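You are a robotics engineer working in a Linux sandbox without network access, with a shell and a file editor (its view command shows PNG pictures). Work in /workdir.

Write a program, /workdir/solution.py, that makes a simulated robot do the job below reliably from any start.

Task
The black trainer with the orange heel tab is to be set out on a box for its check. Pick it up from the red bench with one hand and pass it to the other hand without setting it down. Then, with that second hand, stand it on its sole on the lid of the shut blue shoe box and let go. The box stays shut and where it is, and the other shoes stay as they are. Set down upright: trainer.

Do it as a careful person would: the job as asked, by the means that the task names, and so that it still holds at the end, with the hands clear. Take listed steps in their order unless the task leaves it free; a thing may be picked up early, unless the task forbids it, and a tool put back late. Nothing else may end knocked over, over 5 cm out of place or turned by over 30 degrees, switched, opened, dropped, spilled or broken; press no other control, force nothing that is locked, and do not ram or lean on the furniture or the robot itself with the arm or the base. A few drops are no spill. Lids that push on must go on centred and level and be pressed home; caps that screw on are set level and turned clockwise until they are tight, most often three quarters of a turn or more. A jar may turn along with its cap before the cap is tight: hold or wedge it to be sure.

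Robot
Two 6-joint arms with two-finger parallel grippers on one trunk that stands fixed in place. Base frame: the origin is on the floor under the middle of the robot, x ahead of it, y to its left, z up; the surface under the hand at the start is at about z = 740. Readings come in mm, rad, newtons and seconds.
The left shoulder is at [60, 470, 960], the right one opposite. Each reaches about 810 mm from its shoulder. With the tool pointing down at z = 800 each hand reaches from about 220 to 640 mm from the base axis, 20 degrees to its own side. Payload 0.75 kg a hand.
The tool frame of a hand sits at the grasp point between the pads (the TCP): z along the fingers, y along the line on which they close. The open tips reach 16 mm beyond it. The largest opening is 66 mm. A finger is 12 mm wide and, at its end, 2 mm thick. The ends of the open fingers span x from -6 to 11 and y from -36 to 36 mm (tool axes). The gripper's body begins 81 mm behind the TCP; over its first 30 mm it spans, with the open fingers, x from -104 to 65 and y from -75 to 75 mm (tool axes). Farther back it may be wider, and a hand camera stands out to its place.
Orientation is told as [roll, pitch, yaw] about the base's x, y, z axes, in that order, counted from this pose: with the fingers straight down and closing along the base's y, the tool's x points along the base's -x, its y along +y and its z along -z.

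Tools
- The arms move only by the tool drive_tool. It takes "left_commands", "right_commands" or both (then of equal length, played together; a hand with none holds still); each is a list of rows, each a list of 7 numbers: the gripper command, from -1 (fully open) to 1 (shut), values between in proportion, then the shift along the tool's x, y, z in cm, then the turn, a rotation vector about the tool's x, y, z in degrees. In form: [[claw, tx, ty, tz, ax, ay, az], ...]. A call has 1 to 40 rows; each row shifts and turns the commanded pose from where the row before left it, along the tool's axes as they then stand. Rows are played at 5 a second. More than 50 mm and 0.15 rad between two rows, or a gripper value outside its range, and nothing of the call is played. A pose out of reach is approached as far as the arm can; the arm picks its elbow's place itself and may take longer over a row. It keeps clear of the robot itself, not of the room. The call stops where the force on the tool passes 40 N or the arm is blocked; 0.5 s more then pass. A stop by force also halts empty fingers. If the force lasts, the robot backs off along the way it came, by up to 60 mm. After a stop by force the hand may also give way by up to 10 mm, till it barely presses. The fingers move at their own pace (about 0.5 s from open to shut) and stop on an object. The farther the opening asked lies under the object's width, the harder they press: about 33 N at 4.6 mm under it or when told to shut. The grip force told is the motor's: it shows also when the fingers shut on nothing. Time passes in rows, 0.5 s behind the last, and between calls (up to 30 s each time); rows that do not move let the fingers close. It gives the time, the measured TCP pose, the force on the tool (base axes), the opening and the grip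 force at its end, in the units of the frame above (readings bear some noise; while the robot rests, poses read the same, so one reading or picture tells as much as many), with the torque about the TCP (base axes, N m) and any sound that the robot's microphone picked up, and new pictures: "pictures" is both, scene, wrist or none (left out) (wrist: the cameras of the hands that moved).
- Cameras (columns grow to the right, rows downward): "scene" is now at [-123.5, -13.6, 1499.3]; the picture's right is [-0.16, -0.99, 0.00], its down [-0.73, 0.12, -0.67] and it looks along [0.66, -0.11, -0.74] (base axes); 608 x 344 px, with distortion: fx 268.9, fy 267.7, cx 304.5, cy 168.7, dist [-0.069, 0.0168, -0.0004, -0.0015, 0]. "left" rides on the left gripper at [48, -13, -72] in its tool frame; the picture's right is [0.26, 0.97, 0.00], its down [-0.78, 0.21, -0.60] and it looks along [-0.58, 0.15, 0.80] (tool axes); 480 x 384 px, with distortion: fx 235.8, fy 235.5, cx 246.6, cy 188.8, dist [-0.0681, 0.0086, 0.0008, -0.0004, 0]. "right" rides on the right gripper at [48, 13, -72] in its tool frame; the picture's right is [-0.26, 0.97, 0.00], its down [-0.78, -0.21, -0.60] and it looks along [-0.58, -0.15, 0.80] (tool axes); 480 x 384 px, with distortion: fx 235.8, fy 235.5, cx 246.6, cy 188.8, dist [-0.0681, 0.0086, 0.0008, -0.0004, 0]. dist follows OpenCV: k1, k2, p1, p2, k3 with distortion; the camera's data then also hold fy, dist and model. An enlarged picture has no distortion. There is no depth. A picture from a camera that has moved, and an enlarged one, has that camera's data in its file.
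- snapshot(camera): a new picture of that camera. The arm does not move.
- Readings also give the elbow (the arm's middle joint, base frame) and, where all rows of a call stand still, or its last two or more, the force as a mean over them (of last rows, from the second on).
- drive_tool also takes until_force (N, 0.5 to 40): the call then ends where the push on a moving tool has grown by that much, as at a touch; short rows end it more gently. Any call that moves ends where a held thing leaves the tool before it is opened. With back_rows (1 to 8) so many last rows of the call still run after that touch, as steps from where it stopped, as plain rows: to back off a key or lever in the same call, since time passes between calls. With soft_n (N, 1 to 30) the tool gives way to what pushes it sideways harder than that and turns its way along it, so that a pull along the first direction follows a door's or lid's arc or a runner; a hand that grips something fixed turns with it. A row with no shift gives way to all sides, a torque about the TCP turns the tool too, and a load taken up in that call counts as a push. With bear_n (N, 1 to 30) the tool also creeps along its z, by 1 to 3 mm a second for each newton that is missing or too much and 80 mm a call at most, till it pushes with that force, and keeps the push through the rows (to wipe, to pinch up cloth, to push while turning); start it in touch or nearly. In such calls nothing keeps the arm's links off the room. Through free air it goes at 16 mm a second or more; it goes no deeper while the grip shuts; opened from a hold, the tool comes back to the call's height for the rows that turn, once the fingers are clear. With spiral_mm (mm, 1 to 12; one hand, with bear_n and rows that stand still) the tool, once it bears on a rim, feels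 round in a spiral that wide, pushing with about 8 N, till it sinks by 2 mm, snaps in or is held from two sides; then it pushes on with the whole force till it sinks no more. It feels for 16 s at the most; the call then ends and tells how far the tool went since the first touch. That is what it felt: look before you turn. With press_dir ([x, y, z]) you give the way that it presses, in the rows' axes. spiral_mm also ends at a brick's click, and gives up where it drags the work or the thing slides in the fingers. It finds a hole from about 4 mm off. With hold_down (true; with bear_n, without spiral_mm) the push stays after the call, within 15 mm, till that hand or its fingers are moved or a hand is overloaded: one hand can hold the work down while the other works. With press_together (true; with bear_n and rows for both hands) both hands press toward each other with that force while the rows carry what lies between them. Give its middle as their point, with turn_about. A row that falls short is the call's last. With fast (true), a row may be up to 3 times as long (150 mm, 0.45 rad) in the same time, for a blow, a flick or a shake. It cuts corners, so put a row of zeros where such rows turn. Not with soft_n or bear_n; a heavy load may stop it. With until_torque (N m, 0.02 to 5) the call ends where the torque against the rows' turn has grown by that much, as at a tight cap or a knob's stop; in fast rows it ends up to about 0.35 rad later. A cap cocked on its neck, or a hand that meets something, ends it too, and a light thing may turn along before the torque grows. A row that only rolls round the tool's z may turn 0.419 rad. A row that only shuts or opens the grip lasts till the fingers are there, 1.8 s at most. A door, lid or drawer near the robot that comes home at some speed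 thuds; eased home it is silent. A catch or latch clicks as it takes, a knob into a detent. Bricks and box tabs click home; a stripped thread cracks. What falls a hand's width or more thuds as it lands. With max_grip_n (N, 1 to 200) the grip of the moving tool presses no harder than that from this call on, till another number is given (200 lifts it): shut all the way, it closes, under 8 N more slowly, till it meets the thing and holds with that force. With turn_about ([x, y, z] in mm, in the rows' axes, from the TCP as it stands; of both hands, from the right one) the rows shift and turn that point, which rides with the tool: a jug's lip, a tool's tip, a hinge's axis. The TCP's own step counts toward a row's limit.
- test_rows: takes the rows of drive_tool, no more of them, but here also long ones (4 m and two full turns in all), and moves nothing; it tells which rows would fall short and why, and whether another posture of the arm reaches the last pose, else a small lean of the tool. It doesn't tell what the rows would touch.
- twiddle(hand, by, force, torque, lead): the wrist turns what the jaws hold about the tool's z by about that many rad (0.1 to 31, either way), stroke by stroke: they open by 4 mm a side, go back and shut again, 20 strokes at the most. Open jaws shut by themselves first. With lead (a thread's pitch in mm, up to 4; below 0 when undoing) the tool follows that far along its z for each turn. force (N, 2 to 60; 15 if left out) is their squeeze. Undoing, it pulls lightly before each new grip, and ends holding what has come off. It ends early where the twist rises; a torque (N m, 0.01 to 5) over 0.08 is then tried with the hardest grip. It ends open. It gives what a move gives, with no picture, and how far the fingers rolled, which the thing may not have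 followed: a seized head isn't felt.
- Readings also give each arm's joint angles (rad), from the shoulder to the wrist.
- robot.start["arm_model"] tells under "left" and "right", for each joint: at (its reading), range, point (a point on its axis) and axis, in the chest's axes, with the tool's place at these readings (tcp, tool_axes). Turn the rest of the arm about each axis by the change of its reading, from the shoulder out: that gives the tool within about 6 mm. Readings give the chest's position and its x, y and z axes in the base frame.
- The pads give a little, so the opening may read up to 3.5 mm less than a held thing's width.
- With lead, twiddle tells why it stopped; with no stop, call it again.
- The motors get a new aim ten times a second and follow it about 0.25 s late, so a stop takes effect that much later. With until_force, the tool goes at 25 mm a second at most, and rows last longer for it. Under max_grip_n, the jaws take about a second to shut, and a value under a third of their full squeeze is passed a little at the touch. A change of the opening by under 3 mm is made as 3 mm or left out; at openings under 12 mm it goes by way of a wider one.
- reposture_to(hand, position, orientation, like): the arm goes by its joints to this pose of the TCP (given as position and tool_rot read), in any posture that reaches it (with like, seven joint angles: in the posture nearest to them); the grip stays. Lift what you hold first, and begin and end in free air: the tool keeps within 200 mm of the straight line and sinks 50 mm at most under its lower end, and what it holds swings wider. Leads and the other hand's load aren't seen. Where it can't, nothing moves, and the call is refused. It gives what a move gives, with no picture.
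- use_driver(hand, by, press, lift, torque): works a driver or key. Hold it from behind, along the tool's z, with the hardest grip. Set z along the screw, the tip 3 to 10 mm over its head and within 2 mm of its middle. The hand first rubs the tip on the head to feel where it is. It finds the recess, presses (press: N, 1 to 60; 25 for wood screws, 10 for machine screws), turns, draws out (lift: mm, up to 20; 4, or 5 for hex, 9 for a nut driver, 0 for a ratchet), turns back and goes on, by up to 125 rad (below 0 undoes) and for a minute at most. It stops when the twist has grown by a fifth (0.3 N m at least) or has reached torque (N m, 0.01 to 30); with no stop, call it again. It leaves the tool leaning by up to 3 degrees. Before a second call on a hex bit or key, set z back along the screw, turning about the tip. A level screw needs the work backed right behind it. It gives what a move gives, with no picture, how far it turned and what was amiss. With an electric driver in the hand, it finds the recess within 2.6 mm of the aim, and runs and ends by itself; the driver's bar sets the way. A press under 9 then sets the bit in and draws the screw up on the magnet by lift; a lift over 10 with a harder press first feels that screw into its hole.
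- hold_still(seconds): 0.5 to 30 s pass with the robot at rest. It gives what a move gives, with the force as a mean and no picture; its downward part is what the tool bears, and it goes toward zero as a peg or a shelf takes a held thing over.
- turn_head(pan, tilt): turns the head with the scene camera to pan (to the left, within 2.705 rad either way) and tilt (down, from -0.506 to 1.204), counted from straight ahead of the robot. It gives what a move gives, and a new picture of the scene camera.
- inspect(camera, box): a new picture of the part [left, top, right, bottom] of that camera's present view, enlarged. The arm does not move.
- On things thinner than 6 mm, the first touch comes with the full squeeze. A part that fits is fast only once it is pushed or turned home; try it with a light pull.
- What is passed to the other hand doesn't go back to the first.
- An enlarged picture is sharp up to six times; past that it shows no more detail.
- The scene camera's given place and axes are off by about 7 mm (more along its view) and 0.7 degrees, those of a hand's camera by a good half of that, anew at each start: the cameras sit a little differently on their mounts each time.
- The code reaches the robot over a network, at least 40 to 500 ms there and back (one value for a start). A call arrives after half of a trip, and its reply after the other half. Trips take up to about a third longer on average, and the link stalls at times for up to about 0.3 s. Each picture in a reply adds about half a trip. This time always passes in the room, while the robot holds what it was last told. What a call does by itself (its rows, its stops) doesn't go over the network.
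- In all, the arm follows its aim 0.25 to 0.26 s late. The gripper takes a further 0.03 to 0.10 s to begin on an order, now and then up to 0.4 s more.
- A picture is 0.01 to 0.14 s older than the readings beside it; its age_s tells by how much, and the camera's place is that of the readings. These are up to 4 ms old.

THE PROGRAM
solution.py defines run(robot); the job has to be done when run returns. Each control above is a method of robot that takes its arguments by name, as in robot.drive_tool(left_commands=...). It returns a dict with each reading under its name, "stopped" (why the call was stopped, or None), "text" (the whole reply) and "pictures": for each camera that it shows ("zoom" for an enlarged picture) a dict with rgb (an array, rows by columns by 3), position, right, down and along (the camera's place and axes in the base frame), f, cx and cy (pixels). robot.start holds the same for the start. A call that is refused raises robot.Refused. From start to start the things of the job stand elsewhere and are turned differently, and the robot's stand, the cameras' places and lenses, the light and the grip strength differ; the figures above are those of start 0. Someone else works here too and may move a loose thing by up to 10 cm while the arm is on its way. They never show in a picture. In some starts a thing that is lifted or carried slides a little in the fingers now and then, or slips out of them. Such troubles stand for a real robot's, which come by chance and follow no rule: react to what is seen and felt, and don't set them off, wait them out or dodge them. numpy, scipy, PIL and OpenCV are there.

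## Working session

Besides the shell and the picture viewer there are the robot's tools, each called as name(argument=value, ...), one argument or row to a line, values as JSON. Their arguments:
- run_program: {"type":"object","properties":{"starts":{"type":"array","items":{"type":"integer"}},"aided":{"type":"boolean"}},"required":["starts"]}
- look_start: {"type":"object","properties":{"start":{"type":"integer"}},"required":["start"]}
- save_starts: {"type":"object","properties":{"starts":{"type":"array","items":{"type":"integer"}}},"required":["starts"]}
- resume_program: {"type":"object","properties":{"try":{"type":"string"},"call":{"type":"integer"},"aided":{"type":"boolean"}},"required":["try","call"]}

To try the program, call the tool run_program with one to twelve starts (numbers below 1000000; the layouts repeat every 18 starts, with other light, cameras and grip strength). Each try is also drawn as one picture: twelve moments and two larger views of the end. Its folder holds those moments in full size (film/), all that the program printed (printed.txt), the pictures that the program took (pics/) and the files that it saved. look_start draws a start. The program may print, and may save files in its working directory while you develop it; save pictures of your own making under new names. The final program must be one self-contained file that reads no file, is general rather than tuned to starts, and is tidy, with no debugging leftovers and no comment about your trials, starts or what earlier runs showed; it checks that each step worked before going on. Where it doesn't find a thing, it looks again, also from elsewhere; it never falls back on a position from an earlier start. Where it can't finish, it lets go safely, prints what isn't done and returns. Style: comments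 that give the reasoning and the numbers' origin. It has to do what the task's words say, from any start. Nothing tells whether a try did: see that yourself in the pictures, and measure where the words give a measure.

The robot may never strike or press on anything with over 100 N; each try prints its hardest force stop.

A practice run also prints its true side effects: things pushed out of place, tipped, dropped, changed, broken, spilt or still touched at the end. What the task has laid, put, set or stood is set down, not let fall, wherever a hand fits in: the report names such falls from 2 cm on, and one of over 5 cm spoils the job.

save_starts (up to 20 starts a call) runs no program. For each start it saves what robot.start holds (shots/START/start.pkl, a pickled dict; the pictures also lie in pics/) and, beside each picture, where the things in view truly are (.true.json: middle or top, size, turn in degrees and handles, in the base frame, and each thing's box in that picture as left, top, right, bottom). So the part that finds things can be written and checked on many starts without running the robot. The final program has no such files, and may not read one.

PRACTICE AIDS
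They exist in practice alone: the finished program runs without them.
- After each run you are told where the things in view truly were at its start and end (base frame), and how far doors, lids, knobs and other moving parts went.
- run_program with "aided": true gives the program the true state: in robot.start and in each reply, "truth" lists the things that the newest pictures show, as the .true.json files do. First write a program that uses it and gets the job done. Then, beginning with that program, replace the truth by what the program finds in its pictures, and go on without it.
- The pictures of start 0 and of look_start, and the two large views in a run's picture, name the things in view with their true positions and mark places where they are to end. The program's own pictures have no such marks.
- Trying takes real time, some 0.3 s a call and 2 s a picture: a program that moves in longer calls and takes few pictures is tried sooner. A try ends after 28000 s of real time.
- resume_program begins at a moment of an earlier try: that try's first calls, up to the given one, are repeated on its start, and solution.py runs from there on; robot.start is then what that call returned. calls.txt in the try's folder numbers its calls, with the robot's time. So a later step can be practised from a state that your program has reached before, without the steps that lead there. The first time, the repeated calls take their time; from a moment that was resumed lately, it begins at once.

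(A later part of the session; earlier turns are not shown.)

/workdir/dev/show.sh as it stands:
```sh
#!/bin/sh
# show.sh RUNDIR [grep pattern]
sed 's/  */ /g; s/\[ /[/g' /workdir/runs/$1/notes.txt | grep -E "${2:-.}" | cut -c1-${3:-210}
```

```bash
cd /workdir; ls dev; wc -l dev/*.py; ls runs | tail -15; ls runs/026_start66 | head -80; dev/show.sh 026_start66 | head -80
```

```text
a_geo.py
arm.py
b_shapes.py
build.sh
c_vis.py
d_find.py
e1.py
e10.py
e2.py
e3.py
e4.py
e5.py
e6.py
e7.py
e8.py
e9.py
e_hand.py
e_hand_v1.py
ed.py
f_job.py
f_job_v1.py
f_job_v2.py
fitfinger.py
fitshape.py
lib0.py
mont.py
notes.txt
rel.py
shape0.py
show.sh
sum.sh
t_ik.py
trk0.py
vis0.py
x_log.py
y_dev.py
    77 dev/a_geo.py
     1 dev/arm.py
    70 dev/b_shapes.py
   182 dev/c_vis.py
    45 dev/d_find.py
    25 dev/e1.py
    15 dev/e10.py
    61 dev/e2.py
    14 dev/e3.py
    37 dev/e4.py
    54 dev/e5.py
    51 dev/e6.py
    12 dev/e7.py
    37 dev/e8.py
    37 dev/e9.py
   187 dev/e_hand.py
   155 dev/e_hand_v1.py
     4 dev/ed.py
   439 dev/f_job.py
   256 dev/f_job_v1.py
   359 dev/f_job_v2.py
    41 dev/fitfinger.py
    72 dev/fitshape.py
   118 dev/lib0.py
    15 dev/mont.py
    13 dev/rel.py
     2 dev/shape0.py
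    14 dev/t_ik.py
    22 dev/trk0.py
    48 dev/vis0.py
    30 dev/x_log.py
    35 dev/y_dev.py
  2528 total
023_start64
024_start50
025_start54
026_start39
026_start50
026_start54
026_start65
026_start66
026_start67
026_start68
026_start69
026_start70
026_start71
026_start73
026_start75
calls.txt
film
film.png
m001.jpg
m002.jpg
m003.jpg
m004.jpg
m005.jpg
m006.jpg
m007.jpg
m008.jpg
m009.jpg
m010.jpg
m011.jpg
m012.jpg
m013.jpg
m014.jpg
m015.jpg
m016.jpg
m017.jpg
m018.jpg
m019.jpg
m020.jpg
m021.jpg
m022.jpg
m023.jpg
m024.jpg
m025.jpg
m026.jpg
m027.jpg
m028.jpg
m029.jpg
m030.jpg
m031.jpg
m032.jpg
m033.jpg
m034.jpg
m035.jpg
m036.jpg
m037.jpg
m038.jpg
m039.jpg
m040.jpg
m041.jpg
m042.jpg
m043.jpg
m044.jpg
m045.jpg
m046.jpg
m047.jpg
m048.jpg
m049.jpg
m050.jpg
m051.jpg
m052.jpg
m053.jpg
m054.jpg
m055.jpg
m056.jpg
m057.jpg
m058.jpg
m059.jpg
m060.jpg
m061.jpg
m062.jpg
m063.jpg
m064.jpg
m065.jpg
m066.jpg
m067.jpg
m068.jpg
m069.jpg
m070.jpg
m071.jpg
m072.jpg
m073.jpg
m074.jpg
m075.jpg
m076.jpg
m077.jpg
[4] follow l 15 [-0.8 1.2 5.9 1.5 1.1 -0. ] short [-1.1 -1.1 -0.2 1.1 -0.2 -1. ] [0. -0.6 0. 0.4 -0.1 0. ] [-0.7 0. -0.1 0.3 0. -0.6] q [16.3 -20.4 105. 0. 95.4 16.3] fw [1. 0. 1. 0.5 0. 1. ] F [13.2, 2.1, 7.5]
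[4] m001 fing 157 0.97 [4.2 -3.5 -1.9] ypr [-0.2 -0.1 0.3] moved [4.2 -3.3 -1.9 0.3 -0.1 -0.2] 
[8] follow r 12 [-3.6 -2.3 4.8 -1. 0.5 -0.2] short [0.9 -1.2 0.1 -0.8 0.3 1. ] [0.6 -0.7 0. -0.2 0. 0.6] [0. 0. 0.1 -0.3 0.2 0. ] q [-16.3 -20.4 105. 0. 95.4 -16.3] fw [0. 0. 1. 0.5 1. 0. ] F [13.5, -3.5, 6.8]
[8] m002 fing 173 0.96 [13.2 3.8 -7.7] ypr [0.2 -0.2 -0. ] moved [13.4 3.9 -7.6 -0. -0.2 0.2] 
[9] m003 shoe 187 0.85 [348. 173.1 738. ] ypr [24.2 0.2 -0.1] moved [24.3 -3.5 -2. -0.1 0.2 4.2] ([357.0, 158.0, 792.0], 24.0, 0, [740.0, 844.0])
[9] m004 shoe 68 0.10 [314.1 165.2 740.6] ypr [-161.3 0.1 0.4] moved [10.3 -0.8 0.6 0.4 0.1 -1.3] ([357.0, 158.0, 792.0], 24.0, 0, [740.0, 844.0])
[9] m005 box 196 0.96 [460.5 -207.8 727.4] ypr [0.5 0.6 0.3] moved [-1.2 -0.8 -3.1 0.5 0.2 0.2] 
[15] follow l 18 [-0.6 0.9 -3.7 0.4 0.3 0.4] short [0.1 0.6 -0. -0.3 -0. -0.1] [0.1 -0.6 -0. 0.2 -0.1 -0. ] [-0.7 0.4 -0.1 0.3 0. -0.6] q [-50.1 14.1 92.2 -15. 78.2 -160.6] fw [0. 1. 0. 0. 0. 0.] F [-10.2, 12.1
[15] m006 shoe 88 0.75 [351.1 156. 746.5] ypr [25.8 0.1 1.1] moved [-4.3 -21.4 8.2 1.2 -0.1 1.6] 
[15] m007 shoe 87 0.75 [350.2 155.7 746.5] ypr [25.8 0.1 1.2] moved [-0.9 -0.2 0. 0.1 0. 0.1] 
[19] follow l 8 [3.2 1.2 -4.9 0.3 0.7 0.3] short [0.2 0.3 0.7 -0.2 -0.1 0.2] [0.2 -0.6 -0. 0.1 -0.2 0.1] [-0.7 0.5 0.3 0.3 0. -0.6] q [-53.2 17.8 97.8 -15.6 69.2 -162.9] fw [0. 1. 1. 0. 0. 0.] F [3.2, -4.3, 2.3
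[19] m008 shoe 24 0.39 [351.6 157.7 746.7] ypr [25.8 -0.1 1.2] moved [1. 1.1 -0.2 0.1 -0.2 0.1] 
[19] m009 shoe 26 0.44 [351.6 159. 747.1] ypr [26.5 -0.2 1.2] moved [0.5 -0.3 0.1 -0. -0.1 0.6] 
[19] miss (0, 0, -95) [4.1 1.9 -4.8 0.1 0.7 0.4]
[23] follow l 6 [0.6 0.7 -1.9 0.2 0.5 -0.2] short [0.1 0.4 -0.2 -0.1 0.3 0.4] [0.2 -0.6 -0. 0. -0. 0.1] [-0.7 0.8 0.2 0.3 0. -0.4] q [-54.3 20. 101.6 -16.3 63.1 -162.3] fw [0. 1. 1. 0. 0. 1.] F [0.9, 0.1, 0.2]
[23] m010 shoe 18 0.29 [351.6 158.9 745.9] ypr [25.9 -0.2 1.4] moved [0.5 0.8 -1.1 0.1 -0.1 0. ] 
[23] PRINT the trainer is not where the left hand expects it
[26] follow l 8 [-0.5 0.8 6.6 -0.2 -1. 0.2] short [0.3 -0.8 -0.1 -0. -0. -0. ] [0.2 -1.1 -0.1 0. -0. 0. ] [-0.5 0.8 0.2 0.3 -0. -0.4] q [-51.4 13.9 92.2 -14.5 78.3 -164.1] fw [1. 0. 0. 1. 1. 0.] F [-4.1, 4.5, -
[31] follow l 18 [0.5 0.4 2.8 0.9 -0.3 -0.1] short [-0.9 0.1 -0.6 1. 0.5 -0.7] [0.2 -1. -0.1 0. -0. 0. ] [-1. 0.8 -0.2 0.9 0.3 -0.8] q [16.3 -20.4 105. 0. 95.4 16.3] fw [1. 0. 1. 1. 1. 1.] F [6.2, 0.0, 5.8]
[32] m011 shoe 191 0.85 [347.5 172.9 738.8] ypr [24.1 0.3 -0. ] moved [23.7 -3.4 -1.2 -0. 0.3 4.1] ([357.0, 158.0, 792.0], 24.0, 0, [740.0, 844.0])
[32] m012 shoe 68 0.12 [313.6 164.6 740.6] ypr [-161.1 0.1 0.4] moved [10.9 -0.4 0.6 0.4 0.1 -1.1] ([357.0, 158.0, 792.0], 24.0, 0, [740.0, 844.0])
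[32] m013 box 196 0.96 [460.6 -207.7 727.4] ypr [0.5 0.6 0.3] moved [-1.2 -0.7 -3.1 0.4 0.2 0.2] 
[38] follow l 18 [-2. 0.4 3.4 0.2 -0.7 -0.2] short [0.3 -0.1 -0.4 -0.3 0. 0.4] [0.4 -1. -0.4 -0.2 -0. 0.3] [-1. 0.7 -0.2 0.9 0.3 -0.8] q [-50.1 14.1 92. -15. 78.5 -160.7] fw [0. 1. 0. 0. 0. 0.] F [-4.8, 7.1, -6
[38] m014 shoe 82 0.73 [348.7 156.6 744.1] ypr [25.8 0.4 1.8] moved [-5.4 -20.6 5.6 1.9 0.1 1.6] 
[38] m015 shoe 81 0.73 [348.7 156.6 744.2] ypr [25.8 0.4 1.9] moved [0.1 -0.1 0.2 0.1 0. 0. ] 
[42] follow l 8 [3.9 1.3 -2.4 -0. 0.4 0.2] short [0.1 -0.2 0.8 0.1 -0.2 0. ] [0.4 -1. -0.4 -0.1 -0.1 0.3] [-1. 0.6 0.3 0.9 0.3 -0.8] q [-53.3 18.4 97.3 -15.7 69.8 -163.2] fw [0. 1. 1. 0. 0. 0.] F [3.9, -5.2, 0.
[42] m016 shoe 21 0.36 [350.8 157.5 746.5] ypr [25.8 0. 1.7] moved [2. -0. 1.6 -0.2 -0.4 0.1] 
[42] m017 shoe 22 0.39 [352.1 158.7 747.6] ypr [26.2 -0.2 1.6] moved [1.5 -0.2 0.7 -0.1 -0.2 0.4] 
[42] miss (0, 0, -95) [4.2 2.1 -0.4 -0.4 0.3 0.2]
[46] follow l 5 [1.6 0.5 -1.8 -0. 0.1 -0.2] short [0. -0. 0.4 0. -0.3 0.3] [0.5 -1. -0.4 -0.1 -0.3 0.3] [-1. 0.6 0.5 0.9 0.3 -0.6] q [-54.4 20.4 101. -16.2 63.8 -162.6] fw [0. 1. 1. 0. 0. 1.] F [2.5, -1.8, 0.1]
[46] m018 shoe 18 0.31 [351.9 158.9 746.3] ypr [25.8 -0. 1.7] moved [1.5 0.8 -0.4 0.1 -0.1 -0. ] 
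[46] PRINT the trainer is not where the left hand expects it
[50] follow l 8 [-1. 0.4 3.8 0.3 -0.7 0.6] short [0.4 -0.3 -0.2 -0.4 -0. -0.3] [0.5 -1.2 -0.5 -0.1 -0.3 0.1] [-0.8 0.6 0.5 0.6 0.3 -0.6] q [-51.4 15.1 90.6 -14.5 79.5 -164.3] fw [1. 0. 0. 1. 1. 0.] F [0.2, 0.7,
[55] follow l 18 [2.6 0.5 2.7 0.9 0.3 -0.1] short [-0.9 0.1 -0.6 0.8 -0. -0.7] [0.5 -1.1 -0.5 -0.1 -0.3 0.1] [-1.3 0.6 0.1 1.1 0.3 -1. ] q [16.3 -20.4 105. 0. 95.4 16.3] fw [1. 0. 1. 1. 1. 1.] F [-0.1, -1.0, 0.
[56] m019 shoe 189 0.85 [348. 173. 738.1] ypr [24.2 0.2 -0. ] moved [24.2 -3.5 -1.9 -0.1 0.2 4.2] ([357.0, 158.0, 792.0], 24.0, 0, [740.0, 844.0])
[56] m020 shoe 67 0.09 [311.9 163. 740.7] ypr [-160.7 0.2 0.4] moved [13.1 0.5 0.7 0.4 0.2 -0.7] ([357.0, 158.0, 792.0], 24.0, 0, [740.0, 844.0])
[56] m021 box 196 0.96 [460.5 -207.8 727.4] ypr [0.5 0.6 0.3] moved [-1.2 -0.8 -3.1 0.4 0.2 0.1] 
[62] follow l 18 [1.1 1.5 -0.9 0.2 0.2 0. ] short [0.3 0.1 0.1 -0.1 0.1 0.3] [0.6 -1.1 -0.4 -0.2 -0.2 0.3] [-1.3 0.7 0.1 1.1 0.3 -1. ] q [-50.1 14.1 92.1 -15. 78.3 -160.6] fw [0. 1. 0. 0. 0. 0.] F [-5.6, 7.5, -
[62] m022 shoe 87 0.73 [350.7 156.1 744.7] ypr [26.1 -0.6 -0.1] moved [-5.2 -20.8 4.7 0. -0.8 1.9] 
[62] m023 shoe 87 0.73 [350.7 156. 744.8] ypr [26.1 -0.6 -0. ] moved [-0. -0.1 0.1 0. -0. -0. ] 
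[66] follow l 8 [2.5 -0. -2.6 0.2 0.4 0.2] short [0. 0.1 0.5 -0.1 -0. 0. ] [0.6 -1.1 -0.4 -0.3 -0.2 0.3] [-1.3 0.7 0.4 1.1 0.3 -1. ] q [-53.6 16.6 100.1 -15.5 66.6 -163.1] fw [0. 1. 1. 0. 0. 0.] F [4.3, -4.1, 0
[66] m024 shoe 25 0.42 [351.5 158. 745.4] ypr [26.2 -0.8 0. ] moved [1.4 1.1 0.2 0.1 -0.3 0.1] 
[66] m025 shoe 25 0.40 [351.5 158.4 745.7] ypr [26.4 -0.9 0. ] moved [0.1 -0.1 0.1 0. -0.1 0.2] 
[66] miss (0, 0, -95) [3.6 0.7 -2.1 -0.1 0.5 0.3]
[70] follow l 5 [1.2 1.9 -1. -0.1 0.1 -0.3] short [0.2 0. 0.3 0.1 -0.2 0.5] [0.8 -1.1 -0.4 -0.2 -0.3 0.3] [-1.3 0.7 0.6 1.1 0.3 -0.7] q [-54.8 19. 103.6 -16.1 60.6 -162.6] fw [0. 1. 1. 0. 0. 1.] F [2.0, -2.8, -
[70] m026 shoe 17 0.30 [350.7 159.3 744.4] ypr [26.3 -1. 0.2] moved [-0.3 1.1 -1.4 0.2 -0.2 0.1] 
[70] PRINT the trainer is not where the left hand expects it
[74] follow l 8 [0.1 2.1 2.6 0.5 -0.4 0.5] short [0.6 -0.2 -0.1 -0.6 0.2 0.2] [0.8 -1.2 -0.5 -0.2 -0.3 0.5] [-0.9 0.7 0.6 0.7 0.4 -0.7] q [-51.9 12.8 94.4 -14.3 76.2 -164.6] fw [1. 0. 0. 1. 1. 0.] F [0.4, -2.1,
[78] follow l 18 [2.9 0.8 2. 1. 0.2 0.1] short [-1.1 0.2 -0.5 0.9 -0.2 -1.1] [0.8 -1.1 -0.5 -0.2 -0.3 0.5] [-1.6 0.7 0.3 1.3 0.3 -1.4] q [16.3 -20.4 105. 0. 95.4 16.3] fw [1. 0. 1. 1. 1. 1.] F [-0.1, -1.1, -1.0
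[80] m027 shoe 187 0.85 [348.4 173.2 737.7] ypr [24.2 0.3 -0.1] moved [24.7 -3.5 -2.3 -0.1 0.3 4.2] ([357.0, 158.0, 792.0], 24.0, 0, [740.0, 844.0])
[80] m028 shoe 60 0.07 [310.9 162.7 741.9] ypr [-160.5 0.2 0.4] moved [14.1 0.5 1.9 0.4 0.2 -0.5] ([357.0, 158.0, 792.0], 24.0, 0, [740.0, 844.0])
[80] m029 box 196 0.96 [460.5 -207.8 727.4] ypr [0.5 0.6 0.3] moved [-1.2 -0.7 -3.1 0.4 0.2 0.2] 
[85] follow l 18 [1.6 -0.7 -1.6 0.1 0.1 0. ] short [-0. -0.2 0.6 -0.1 -0.2 0.1] [0.7 -1.1 -0.1 -0.3 -0.5 0.5] [-1.6 0.6 0.3 1.3 0.3 -1.4] q [-50. 14.2 92.1 -15. 78.3 -160.5] fw [0. 1. 0. 0. 0. 0.] F [-1.2, 1.0,
[85] m030 shoe 87 0.72 [351. 156.1 744.9] ypr [26. -0.7 -0. ] moved [-5.4 -20.9 5. 0.1 -1. 1.9] 
[85] m031 shoe 85 0.73 [351.3 156. 745.3] ypr [26. -0.8 0. ] moved [0.1 -0.1 0.2 0. -0.1 -0. ] 
[89] follow l 8 [1.9 0.5 -1.6 0.3 0.4 0.4] short [0.2 0.1 0.2 -0.2 0.2 -0. ] [0.9 -1.1 -0.1 -0.4 -0.3 0.5] [-1.6 0.7 0.4 1.3 0.3 -1.4] q [-53.7 16.7 100. -15.4 66.7 -163.2] fw [0. 1. 1. 0. 0. 0.] F [6.7, -8.0, 
[89] m032 shoe 23 0.38 [351.3 158. 745.6] ypr [26.1 -0.9 0.1] moved [1. 1.4 0.2 0.1 -0.2 0.1] 
[89] m033 shoe 23 0.41 [351.4 158.4 745.8] ypr [26.3 -1. 0.1] moved [0.1 -0.1 0. 0. -0.1 0.2] 
[89] miss (0, 0, -95) [3.2 1. -1.1 0.1 0.5 0.5]
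[93] follow l 5 [0.7 0.5 -0.8 0.2 0. -0.3] short [0.1 0. 0.2 -0.2 -0.1 0.5] [0.9 -1.1 -0.1 -0.5 -0.4 0.5] [-1.6 0.7 0.5 1.3 0.3 -1.1] q [-54.8 19. 103.6 -16. 60.7 -162.7] fw [0. 1. 1. 0. 0. 1.] F [-2.8, 2.7, -1
[93] m034 shoe 19 0.33 [351.4 159.2 744.8] ypr [26.2 -0.9 0.1] moved [0.5 0.9 -0.9 0. -0. 0. ] 
[93] PRINT the trainer is not where the left hand expects it
[97] follow l 8 [-1.4 0.7 3.7 0.4 -0.8 0.5] short [0.4 -0.3 -0.1 -0.6 -0.1 -0.1] [0.9 -1.3 -0.2 -0.5 -0.4 0.5] [-1.3 0.7 0.5 1. 0.2 -1.1] q [-52. 12.8 94.4 -14. 76.2 -164.6] fw [1. 0. 0. 1. 1. 0.] F [-3.0, 3.3,
[102] follow l 18 [2.9 -0.6 2. 0.8 -0.1 -0.2] short [-0.7 0.5 -0.8 0.8 0.2 -0.5] [0.9 -1. -0.2 -0.5 -0.4 0.5] [-1.8 0.7 0. 1.4 0.3 -1.3] q [16.3 -20.4 105. 0. 95.4 16.3] fw [1. 0. 1. 1. 1. 1.] F [-7.3, -3.3, -8
[103] m035 shoe 186 0.83 [348.1 173.1 737.9] ypr [24.2 0.3 -0.1] moved [24.4 -3.5 -2.1 -0.1 0.3 4.2] ([357.0, 158.0, 792.0], 24.0, 0, [740.0, 844.0])
[103] m036 shoe 62 0.05 [312.8 163.1 740.8] ypr [-160.1 0.1 0.4] moved [12.2 0.8 0.8 0.4 0.1 -0.1] ([357.0, 158.0, 792.0], 24.0, 0, [740.0, 844.0])
[103] m037 box 196 0.96 [460.5 -207.8 727.4] ypr [0.5 0.6 0.3] moved [-1.2 -0.8 -3.1 0.4 0.2 0.2] 
[109] follow l 18 [0.6 -0.4 -0.1 0.1 0.1 -0.3] short [-0. -0.1 0.1 -0. 0.1 0.3] [0.9 -1. -0.2 -0.6 -0.4 0.6] [-1.8 0.7 0. 1.4 0.3 -1.3] q [-50.1 14.1 92.2 -15. 78.3 -160.5] fw [0. 1. 0. 0. 0. 0.] F [0.0, 0.6, -
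[109] m038 shoe 84 0.72 [350.4 156. 745. ] ypr [26. -0.5 0.5] moved [-5.5 -21.1 5.4 0.6 -0.7 1.8] 
[109] m039 shoe 85 0.73 [350.2 155.9 745.1] ypr [26. -0.5 0.6] moved [-0.2 -0.1 0.1 0. -0. 0. ] 
[113] follow l 8 [3.4 1.3 -3.9 0.2 0.6 0.2] short [0.1 0.2 0.7 -0.1 -0.1 0.1] [1. -1. -0.2 -0.6 -0.4 0.7] [-1.8 0.8 0.4 1.4 0.3 -1.3] q [-53.7 17.2 99.1 -15.4 67.6 -163.3] fw [0. 1. 1. 0. 0. 0.] F [-2.8, 4.2, -
[113] m040 shoe 26 0.44 [350.8 158.9 746.1] ypr [26.2 -0.8 0.6] moved [1.4 1.9 0.4 0.1 -0.3 0.2] 
[113] m041 shoe 26 0.45 [350.7 159.8 746.5] ypr [26.7 -0.9 0.6] moved [0.1 -0.3 0.1 0. -0.1 0.5] 
[113] miss (0, 0, -95) [5.3 1.8 -3.1 -0.2 0.6 0.4]
[116] follow l 5 [0.7 0.2 -0.4 0.1 0.2 -0.5] short [0.1 0.1 0. -0.1 0.1 0.7] [1. -1. -0.2 -0.7 -0.4 0.7] [-1.8 0.8 0.4 1.4 0.3 -0.9] q [-54.8 19.3 103. -15.9 61.5 -162.9] fw [0. 1. 1. 0. 0. 1.] F [-0.9, 1.7, -0
[116] m042 shoe 17 0.27 [351.1 159.2 744.8] ypr [26.1 -0.8 0.6] moved [0.4 0.2 -1.3 0. 0. -0. ] 
[116] PRINT the trainer is not where the left hand expects it
[120] follow l 8 [-0.6 0.6 3.6 0.5 -0.9 0.9] short [0.5 -0.5 0.1 -0.6 -0.2 -0.3] [1. -1.3 -0.1 -0.7 -0.4 0.5] [-1.5 0.8 0.4 1. 0.2 -0.9] q [-51.9 13.2 93.8 -14.1 76.8 -165. ] fw [1. 0. 0. 1. 1. 0.] F [0.8, -1.4
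[125] follow l 18 [0.4 0. 1.5 0.9 -0. -0.3] short [-0.7 -0.1 -0.2 0.9 0. -0.4] [1. -1.4 -0.1 -0.7 -0.4 0.5] [-1.9 0.8 0.3 1.6 0.2 -1.2] q [16.3 -20.4 105. 0. 95.4 16.3] fw [1. 0. 1. 1. 1. 1.] F [1.0, -0.3, 1.9]
[126] m043 shoe 189 0.84 [348.1 173.1 738.1] ypr [24.2 0.3 -0. ] moved [24.3 -3.5 -1.9 -0. 0.3 4.2] ([357.0, 158.0, 792.0], 24.0, 0, [740.0, 844.0])
```

```bash
cd /workdir/dev; cat a_geo.py b_shapes.py c_vis.py
```

```text
import contextlib
import itertools

import cv2
import numpy as np
from scipy.spatial.transform import Rotation

# ---------------------------------------------------------------- geometry
# Poses are 4 x 4 matrices; lengths are in mm and angles in degrees.

DOWN = np.diag([-1.0, 1.0, -1.0, 1.0])   # the tool with its fingers straight down


def shift(x=0.0, y=0.0, z=0.0):
    pose = np.eye(4)
    pose[:3, 3] = x, y, z
    return pose


def turn(x=0.0, y=0.0, z=0.0):
    """The turn with this rotation vector."""
    pose = np.eye(4)
    pose[:3, :3] = Rotation.from_rotvec([x, y, z], degrees=True).as_matrix()
    return pose


def raised(pose, height):
    return shift(z=height) @ pose


def inv(pose):
    return np.linalg.inv(pose)


def apply(pose, points):
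    return np.asarray(points, float) @ pose[:3, :3].T + pose[:3, 3]


def step_to(a, b):
    """Shift and turn from pose a to pose b, in the axes of a: six numbers."""
    d = inv(a) @ b
    return np.r_[d[:3, 3], Rotation.from_matrix(d[:3, :3]).as_rotvec(degrees=True)]


def stepped(pose, step):
    return pose @ shift(*step[:3]) @ turn(*step[3:])


def apart(a, b):
    """Distance and angle between two poses."""
    step = step_to(a, b)
    return np.linalg.norm(step[:3]), np.linalg.norm(step[3:])


def through(poses, mm, degrees):
    """The straight ways from pose to pose in steps of at most this size, without the first."""
    path = []
    for a, b in zip(poses, poses[1:]):
        distance, angle = apart(a, b)
        n = int(max(distance / mm, angle / degrees)) + 1
        path += [stepped(a, step_to(a, b) * k / n) for k in range(1, n + 1)]
    return path


def heading(pose):
    return np.degrees(np.arctan2(pose[1, 0], pose[0, 0]))


def standing(pose, level):
    """The pose stood upright at this height."""
    return shift(*pose[:2, 3], level) @ turn(z=heading(pose))


def block(xs, ys, zs):
    return np.array(list(itertools.product(xs, ys, zs)), float)



# ---------------------------------------------------------------- shapes
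# A shape is a list of convex pieces, each given by its corners. The sizes of trainer, box and
# fingers are measured from their outlines in pictures.

BENCH = 740.0   # the given height of the work surface

# The trainer's frame: origin on the ground under its middle, x toward the toe, z up. Each
# cross-section gives x, underside, top, the y of its middle and half its width at five levels.
LEVELS = (0, 0.17, 0.55, 0.85, 1)
SECTIONS = [
    (-139, 10, 16, 1, 8, 10, 8, 7, 6),
    (-136, 6, 28, 1, 19, 22, 17, 11, 6),
    (-131, 1, 51, 1, 28, 30, 23, 15, 7),
    (-124, 1, 74, 1, 35, 37, 28, 19, 9),
    (-117, 0, 86, 1, 38, 40, 32, 23, 14),
    (-100, 0, 90, 2, 40, 42, 36, 29, 22),
    (-76, 0, 77, 3, 40, 42, 36, 31, 25),
    (-50, 0, 80, 3, 39, 41, 36, 31, 23),
    (-47, 0, 100, 4, 39, 40, 32, 20, 7),
    (-10, 0, 95, 3, 42, 43, 33, 20, 8),
    (15, 0, 82, 2, 45, 46, 36, 22, 9),
    (45, 0, 62, 1, 48, 49, 40, 25, 11),
    (70, 1, 56, -1, 47, 48, 39, 25, 11),
    (95, 3, 51, -3, 42, 43, 35, 23, 11),
    (112, 7, 47, -5, 34, 35, 29, 18, 8),
    (125, 11, 39, -5, 24, 26, 21, 13, 5),
    (134, 16, 29, -5, 13, 15, 12, 8, 4),
    (139, 19, 20, -5, 1, 3, 3, 3, 3),
]
RINGS = [np.array([(x, middle + side * half, low + (high - low) * level)
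                   for half, level in zip(halves, LEVELS) for side in (-1, 1)], float)
         for x, low, high, middle, *halves in SECTIONS]
TRAINER = [np.vstack(pair) for pair in zip(RINGS, RINGS[1:])]
FOOTPRINT = [np.vstack(RINGS) * (1.1, 1.2, 0)]     # with 10 to 14 mm to spare
HEEL_TAB = [block((-134, -108), (-11, 14), (70, 108))]

LID = 120.0     # the top of the lid over the bench
BOX = [np.vstack([block((-159.5, 159.5), (-99.5, 99.5), (84, LID - 4)),     # rounded edges
                  block((-155.5, 155.5), (-95.5, 95.5), (LID,))]),
       block((-153.5, 153.5), (-93.5, 93.5), (0, 84))]

TIPS = shift(3.5, 0, 16)    # the middle between the fingertips in the tool's frame


def fingers(opening):
    """The two wedges that are the front 60 mm of the fingers."""
    wedge = np.vstack([block((-1.4, 8.4), (-0.3, 1.6), (16,)),
                       block((-22.5, 21), (5.3, 27.2), (-45,))]) + (0, opening / 2, 0)
    return [wedge, wedge * (1, -1, 1)]


def roots(opening):
    """The rear parts of the fingers."""
    root = block((-27, 27), (3, 30), (-35, -75)) + (0, opening / 2, 0)
    return [root, root * (1, -1, 1)]


def gripper(opening):
    return fingers(opening) + roots(opening) + [
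        block((-25, 25), (-75, 75), (-75, -100)),       # the rail
        block((25, 65), (-25, 25), (-72, -110)),        # the camera
        block((-25, -120), (-25, 25), (-88, -135)),     # the housing opposite it
        block((-30, 30), (-30, 30), (-100, -230))]      # the wrist


def grown(shape, margin):
    cube = block(*[(-margin, margin)] * 3)
    return [(piece[:, None] + cube).reshape(-1, 3) for piece in shape]

# ---------------------------------------------------------------- seeing

SEEN = 0.35
CERTAIN = 0.75
CLEARLY = 0.2


class View:
    """A picture without distortion, its camera, and what its colours can be."""

    def __init__(self, picture, camera=None):
        self.focal = np.array([picture["f"], picture.get("fy", picture["f"])])
        self.middle = np.array([picture["cx"], picture["cy"]])
        self.camera = camera_of(picture) if camera is None else camera
        self.rgb = picture["rgb"]
        if picture.get("dist") is not None:
            matrix = np.vstack([np.c_[np.diag(self.focal), self.middle], [0, 0, 1]])
            self.rgb = cv2.undistort(self.rgb, matrix, np.asarray(picture["dist"], float))
        r, g, b = cv2.split(cv2.GaussianBlur(self.rgb.astype(np.float32), (0, 0), 0.8))
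        self.value = np.maximum(np.maximum(r, g), b)
        self.shown = np.ones(r.shape, np.uint8)
        # Ratios hold up in shadow: about 0.45 on bench and box, under 0.15 on black cloth.
        # The 15 keeps the grain of dark pixels from counting as colour.
        redness = (r - g) / (r + g + 15)
        blueness = (b - r) / (b + r + 15)
        self.red = redness > 0.25
        self.blue = blueness > 0.22
        self.blueness = blueness
        # The tab has more green over its blue than the bench has: 0.075 more by this measure.
        warmth = cv2.GaussianBlur((g - b) / (r + 15), (0, 0), 1.2)
        bench = np.median(warmth[self.red]) if self.red.any() else 0.0
        self.orange = self.red & (warmth > bench + 0.045)
        self.dark = (redness < 0.2) & (blueness < 0.22) & (self.value < 100)

    def project(self, points):
        local = (points - self.camera[:3, 3]) @ self.camera[:3, :3]
        return local[..., :2] / np.maximum(local[..., 2:], 3.0) * self.focal + self.middle

    def mask(self, shape, pose):
        """The pixels that a shape covers."""
        mask = np.zeros(self.value.shape, np.uint8)
        for piece in shape:
            points = apply(pose, piece)
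            if ((points - self.camera[:3, 3]) @ self.camera[:3, 2]).max() > 3:
                corners = np.round(self.project(points) * 16).astype(np.int32)
                cv2.fillConvexPoly(mask, cv2.convexHull(corners), 1, shift=4)
        return mask

    def hide(self, shape, pose):
        """Leaves out of all fits what lies behind this shape."""
        self.shown[self.mask(shape, pose) > 0] = 0

    def outline(self, shape, pose):
        """Points every 4 px on a shape's outline: in the shape's frame, as pixels, and normals."""
        ends = []
        for piece in shape:
            pixels = self.project(apply(pose, piece)).astype(np.float32)
            hull = cv2.convexHull(pixels, returnPoints=False)[:, 0]
            ends.append(np.stack([piece[hull], piece[np.roll(hull, -1)]]))
        a, b = np.concatenate(ends, axis=1)
        along = self.project(apply(pose, b)) - self.project(apply(pose, a))
        length = np.linalg.norm(along, axis=1)
        count = np.minimum(np.round(length / 4), 60).astype(int)
        side = np.repeat(np.arange(len(a)), count)
        part = (np.arange(len(side)) - (np.cumsum(count) - count)[side] + 0.5) / count[side]
        points = a[side] + (b - a)[side] * part[:, None]
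        normals = along[side, ::-1] * [1, -1] / length[side, None]
        pixels = self.project(apply(pose, points))
        free = 1 - self.mask(shape, pose)
        outer = sample(free, pixels[:, None] + normals[:, None] * [[2], [5]]).min(axis=1) > 0.7
        return points[outer], pixels[outer], normals[outer]


def camera_of(picture):
    pose = shift(*picture["position"])
    axes = np.array([picture["right"], picture["down"], picture["along"]]).T
    pose[:3, :3] = Rotation.from_matrix(axes).as_matrix()
    return pose


def sample(image, pixels):
    """The image at a two-dimensional array of pixels; zero outside it."""
    if pixels.size == 0:
        return np.zeros(pixels.shape[:-1], np.float32)
    return cv2.remap(np.asarray(image, np.float32), pixels.astype(np.float32), None,
                     cv2.INTER_LINEAR)


class Matcher:
    """Lays the outline of a known shape onto the edge of its colour in one view."""

    def __init__(self, view, shape, colour, contrast, trim=(), may_cover=False):
        """colour marks what may be the shape, contrast rises from the shape outward, and trim
        is the parts of the shape that have another colour."""
        self.view, self.shape, self.contrast, self.trim = view, shape, contrast, trim
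        self.colour = colour.astype(np.float32)
        self.background = (~(colour | may_cover)).astype(np.float32)

    def edges(self, pose, reach):
        """For each outline point in sight, the way along its normal to an edge, or nan."""
        points, pixels, normals = self.view.outline(self.shape, pose)
        ways = np.arange(-reach - 4, reach + 5.0)
        lines = pixels[:, None] + ways[:, None] * normals[:, None]
        shown = sample(self.view.shown > self.view.mask(self.trim, pose), lines) > 0.9
        keep = shown[:, reach + 1] & shown[:, reach + 7]
        points, normals, lines, shown = points[keep], normals[keep], lines[keep], shown[keep]
        colour = sample(self.colour, lines) > 0.5
        inside, outside = shown & colour, shown & ~colour
        rise = np.gradient(sample(self.contrast, lines), axis=1)
        i = np.arange(4, len(ways) - 4)
        edge = inside[:, i - 4] & inside[:, i - 3] & outside[:, i + 3] & outside[:, i + 4]
        merit = edge * rise[:, i] * (1 - 0.6 * (ways[i] / reach) ** 2)
        near = i[merit.argmax(axis=1)][:, None] + np.arange(-2, 3)
        weight = np.maximum(np.take_along_axis(rise, near, axis=1), 1e-4) ** 2
        way = (weight * ways[near]).sum(axis=1) / weight.sum(axis=1)
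        way[merit.max(axis=1) <= 0] = np.nan
        astray = shown & (sample(self.background, lines) > 0.5)
        return points, normals, way, astray[:, reach]

    def fit(self, guess, spread, reach=30, start=None, pivot=(0, 0, 0)):
        """The pose that fits best, and its Match.

        spread tells how far off the guess may be, along and about the shape's axes at the
        pivot: what the outline leaves open stays as guessed.
        """
        pose = guess if start is None else start
        at = shift(*pivot)
        firmness = 1 / np.asarray(spread, float) ** 2
        for reach in np.geomspace(reach, 5, 8).round().astype(int):
            points, normals, way, _ = self.edges(pose, reach)
            found = np.isfinite(way)
            points, normals, way = points[found], normals[found], way[found]
            here = self.view.project(apply(pose, points))
            moved = self.view.project(apply(pose, points + 0.1 * np.eye(3)[:, None]))
            per_mm = ((moved - here) * normals).sum(axis=2).T / 0.1
            slope = np.c_[per_mm, np.radians(np.cross(points - pivot, per_mm))]
            to_guess = step_to(pose @ at, guess @ at)
            step = np.zeros(6)
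            for scale in (reach / 2, reach / 4, reach / 4):   # stray edges lose their weight
                weight = 1 / (1 + ((way - slope @ step) / scale) ** 2) ** 2 / (reach / 2) ** 2
                step = np.linalg.solve(slope.T @ (slope * weight[:, None]) + np.diag(firmness),
                                       slope.T @ (weight * way) + firmness * to_guess)
            pose = stepped(pose @ at, step) @ inv(at)
        return Match(self, pose)

    def search(self, guess, spread, pivot=(0, 0, 0), tries=25):
        """The best of several fits that begin at poses scattered round the guess."""
        scatter = np.random.default_rng(0)
        at = shift(*pivot)
        best = self.fit(guess, spread, pivot=pivot)
        for _ in range(tries):
            if best.score > CERTAIN:
                break
            start = stepped(guess @ at, scatter.normal(0, spread)) @ inv(at)
            best = max(best, self.fit(guess, spread, start=start, pivot=pivot), key=Match.worth)
        return best

    def doubt(self, match, spread, pivot):
        """The match, unless a search this wide round it finds one that is clearly better."""
        if match.score > CERTAIN:
            return match
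        rival = self.search(match.pose, spread, pivot)
        return rival if rival.score > match.score + CLEARLY else match


class Match:
    """How well a pose agrees with the picture."""

    def __init__(self, matcher, pose):
        self.pose = pose
        points, _, way, astray = matcher.edges(pose, 8)
        # The shapes are true to about 2 mm, and edges are found to about a pixel.
        distance = np.linalg.norm(apply(pose, points) - matcher.view.camera[:3, 3], axis=1)
        on_edge = np.abs(way) < np.maximum(1.5, 2 * matcher.view.focal[0] / distance)
        self.count = int(on_edge.sum())
        # An outline that lies over the background speaks against the pose; one that runs
        # through other dark things says nothing.
        self.score = (self.count - 2 * (astray & ~on_edge).sum()) / max(len(way), 30)

    def worth(self):
        return self.score
```

```bash
cd /workdir/dev; cat d_find.py e_hand.py
```

```text
def trainer_in(view, held_by=()):
    return Matcher(view, TRAINER, view.dark, view.value, trim=[*HEEL_TAB, *held_by])


def box_in(view):
    return Matcher(view, BOX, view.blue, -view.blueness, may_cover=view.dark)


def shows_tab(view, pose):
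    """Whether there is orange at the heel: a third of the tab's top, which is 19 by 12 mm."""
    mm_per_pixel = np.linalg.norm(pose[:3, 3] - view.camera[:3, 3]) / view.focal[0]
    return (view.orange * view.mask(HEEL_TAB, pose)).sum() * mm_per_pixel ** 2 > 75


def patches(view, colour, length, width, level, count):
    """Where the colour fills a patch of this size at this height, with plain surface round it.

    Gives the best few as poses on the floor; each may be wrong by half a turn.
    """
    cell = 8
    grid = np.stack(np.meshgrid(np.arange(100, 900, cell), np.arange(-800, 800, cell), level,
                                indexing="ij"), axis=-1)[:, :, 0]     # all that the arms reach
    pixels = view.project(grid)
    inside = sample(colour * view.shown, pixels)
    around = sample((view.red | view.blue) * ~colour * view.shown, pixels)
    x, y = np.mgrid[-28:29, -28:29] * cell
    headings = np.arange(0, 180, 10)
    merits = []
    for angle in np.radians(headings):
        along = np.abs(x * np.cos(angle) + y * np.sin(angle))
        across = np.abs(y * np.cos(angle) - x * np.sin(angle))
        patch, wider = ((along / (length / 2 + rim)) ** 3 + (across / (width / 2 + rim)) ** 3 < 1
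                        for rim in (0, 30))
        ring = wider & ~patch
        merits.append(cv2.filter2D(inside, -1, patch / patch.sum())
                      * cv2.filter2D(around, -1, ring / ring.sum()))
    merit, best_heading = np.max(merits, axis=0), headings[np.argmax(merits, axis=0)]
    for _ in range(count):
        peak = np.unravel_index(merit.argmax(), merit.shape)
        if merit[peak] < 0.15:
            return
        yield shift(*grid[peak][:2]) @ turn(z=best_heading[peak])
        merit[np.linalg.norm(grid - grid[peak], axis=2) < width] = 0


# ---------------------------------------------------------------- moving

class Trouble(Exception):
    """A step did not work."""


class Hand:
    """One arm with its gripper and camera."""

    WIDEST = 66.0
    BENT = 50
    FIRM = 200      # the value of max_grip_n that lifts the limit

    def __init__(self, robot, readings, side):
        """readings is shared by both hands and always holds the newest reply."""
        self.robot, self.readings, self.side = robot, readings, side
        self.aim = self.pose            # the commanded pose, from which rows are counted
        self.opening = self.WIDEST      # the commanded opening
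        self.squeeze = self.FIRM
        self.leads = np.zeros((2, 6))   # for each joint, turning backward and forward
        self.told_mount = inv(self.pose) @ camera_of(robot.start["pictures"][side])
        self.mount = self.told_mount

        model = robot.start["arm_model"][side]
        _, shoulder, _, elbow, _, wrist, _ = np.array(model["point"])
        self.shoulder = shoulder + robot.start["chest position"]
        self.links = np.linalg.norm(np.diff([shoulder, elbow, wrist, model["tcp"]], axis=0), axis=1)
        self.ranges = np.degrees(np.delete(model["range"], 2, axis=0))   # the third never moves
        # The upper arm is cranked: the line to the elbow leans more than the shoulder reads.
        upper = elbow - shoulder
        self.crank = np.arctan2(np.cross([0, 0, 1], upper) @ model["axis"][1], upper[2])
        self.crank -= model["at"][1]
        self.outward = np.sign(self.shoulder[1])
        self.rest = shift(300, 540 * self.outward, 1090) @ DOWN    # out of the head's view

    @property
    def pose(self):
        pose = shift(*self.readings[self.side + "_position"])
        angles = self.readings[self.side + "_tool_rot"]
        pose[:3, :3] = Rotation.from_euler("xyz", angles).as_matrix()
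        return pose @ DOWN

    @property
    def width(self):
        return self.readings[self.side + "_width"]

    def joints(self, pose):
        """The joint angles for a pose, elbow up; the elbow is straight where it is too far."""
        upper, fore, tool = self.links
        wrist = pose[:3, 3] - tool * pose[:3, 2] - self.shoulder
        span = min(np.linalg.norm(wrist), upper + fore - 0.01)
        swing = np.arctan2(wrist[1], wrist[0])
        lean = np.arctan2(np.hypot(*wrist[:2]), wrist[2])
        up = np.arccos((upper ** 2 + span ** 2 - fore ** 2) / (2 * upper * span))
        down = np.arccos((fore ** 2 + span ** 2 - upper ** 2) / (2 * fore * span))
        rest = Rotation.from_euler("ZY", [swing, lean + down]).as_matrix().T @ pose[:3, :3]
        return np.degrees([swing, lean - up - self.crank, up + down + self.crank,
                           np.arctan2(rest[1, 2], rest[0, 2]), np.arccos(rest[2, 2].clip(-1, 1)),
                           np.arctan2(rest[2, 1], -rest[2, 0])])

    def pose_at(self, joints):
        swing, lift, bend, roll, pitch, twist = joints
        upper, fore, tool = self.links
        crank = np.degrees(self.crank)
        return (shift(*self.shoulder) @ turn(z=swing) @ turn(y=lift + crank) @ shift(z=upper)
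                @ turn(y=bend - crank) @ shift(z=fore)
                @ turn(z=roll) @ turn(y=pitch) @ turn(z=twist) @ shift(z=tool))

    def leeway(self, poses):
        """The least angle that any joint has to spare on the way through these poses.

        A straight elbow and a straight wrist count as limits, since the arm cannot follow
        a line through them.
        """
        joints = np.array([self.joints(pose) for pose in poses[:1] + through(poses, 25, 6)])
        joints = np.unwrap(joints, period=360, axis=0)
        return min((joints - self.ranges[:, 0]).min(), (self.ranges[:, 1] - joints).min(),
                   joints[:, 2].min() - 25, joints[:, 4].min() - 8)

    def ease(self, pose):
        return min(self.leeway([pose]), self.joints(pose)[2] - self.BENT)

    def drive(self, path, opening=None):
        """Plays one row for each pose."""
        if opening is not None:
            self.opening = opening
        claw = 1 - 2 * self.opening / self.WIDEST
        for first in range(0, len(path), 40):
            part = path[first:first + 40]
            steps = [step_to(a, b) for a, b in zip([self.aim] + part, part)]
            rows = [np.r_[claw, step[:3] / 10, step[3:]].tolist() for step in steps]
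            try:
                reply = self.robot.drive_tool(max_grip_n=self.squeeze,
                                              **{self.side + "_commands": rows})
            except self.robot.Refused as refusal:
                raise Trouble(refusal) from refusal
            self.readings.update(reply)
            if reply["stopped"] or "commanded pose is now" in reply["text"]:
                self.aim = self.pose
                raise Trouble(reply["stopped"] or f"the {self.side} arm fell short")
            self.aim = part[-1]

    def follow(self, path):
        """Leads the tool through closely spaced poses.

        Friction makes each joint trail its aim, so the aim leads by as much as that joint
        trailed when it last turned the same way. The lead is taken back at the end, or the
        joint would creep on.
        """
        wanted = np.array([self.joints(pose) for pose in [self.pose] + path])
        forward = np.clip(np.diff(wanted, axis=0) / 0.15 + 0.5, 0, 1)
        aims = wanted[1:] + (1 - forward) * self.leads[0] + forward * self.leads[1]
        aims = [*aims, aims[-1], aims[-1], wanted[-1] + self.leads.mean(axis=0)]
        self.drive(through([self.aim, *map(self.pose_at, aims)], 49, 8.5))   # a row's limits
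        short = wanted[-1] - self.joints(self.pose)
        self.leads += 0.6 * np.array([1 - forward[-1], forward[-1]]) * short
        self.leads = self.leads.clip(-2.5, 2.5)
        note("     follow", self.side[0], len(path), step_to(path[-1], self.pose), "short", short, *self.leads, "q", wanted[-1], "fw", forward[-1], "F", self.readings[self.side + "_force"])

    def move(self, *poses, mm=15, degrees=5):
        """Moves in straight lines, by so much a row."""
        if self.leeway([self.pose, *poses]) < 0:
            raise Trouble(f"the way is out of the {self.side} arm's reach")
        self.follow(through([self.pose, *poses], mm, degrees))

    def swing(self, goal):
        """Goes through free air with all joints turning evenly, so that none meets a limit."""
        path = [self.pose]
        for pose in map(self.pose_at, np.linspace(self.joints(self.pose), self.joints(goal), 200)):
            distance, angle = apart(path[-1], pose)
            if distance > 32 or angle > 6:
                path.append(pose)
        self.follow(path[1:-1] + [goal])

    def leaning(self, pose):
        """The pose, leaned toward the shoulder about the fingers as little as it takes."""
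        pivot = pose @ shift(z=-8)
        axis = np.cross((0, 0, -1), apply(inv(pivot), self.shoulder))
        for lean in range(36):
            pose = pivot @ turn(*axis / np.linalg.norm(axis) * lean) @ shift(z=8)
            if self.joints(pose)[2] > self.BENT:
                break
        return pose

    def withdraw(self):
        """Draws the empty hand back along its fingers, up over the shoes and off to its rest."""
        if apart(self.pose, self.rest)[0] > 50:
            back = self.pose @ shift(z=-np.clip(1150 - self.pose[2, 3], 0, 90))
            self.follow(through([self.pose, self.leaning(back)], 12, 5))
            self.swing(self.rest)

    def grip(self, opening):
        self.drive([self.aim] * 3, opening)

    def shut(self):
        self.squeeze = self.FIRM
        self.grip(0)

    def picture(self):
        return self.robot.snapshot(camera=self.side)["pictures"][self.side]

    def look(self):
        """The view of the hand's camera past the fingers."""
        picture = self.picture()
        tool = camera_of(picture) @ inv(self.told_mount)
        view = View(picture, tool @ self.mount)
        view.hide(grown(fingers(self.width) + roots(self.width), 1.5), tool)
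        return view

    def calibrate(self):
        """Finds where the camera sits on the hand from the outline of the open fingers.

        Where dark things lie behind the fingers, the hand turns to another background.
        """
        best = SEEN
        for angle in (0, 40, -40):
            self.swing(self.rest @ turn(z=-angle * self.outward))
            view = View(self.picture(), self.told_mount)
            # The fingers mirror the red of the bench, but stay darker than any shadow on it.
            matcher = Matcher(view, fingers(self.width), view.dark | (view.value < 50), view.value,
                              trim=roots(self.width))
            match = matcher.search(np.eye(4), (4, 4, 4, 0.4, 0.4, 0.4), self.told_mount[:3, 3])
            if match.score > best:
                best, self.mount = match.score, inv(match.pose) @ self.told_mount
            if best > CERTAIN:
                break
```

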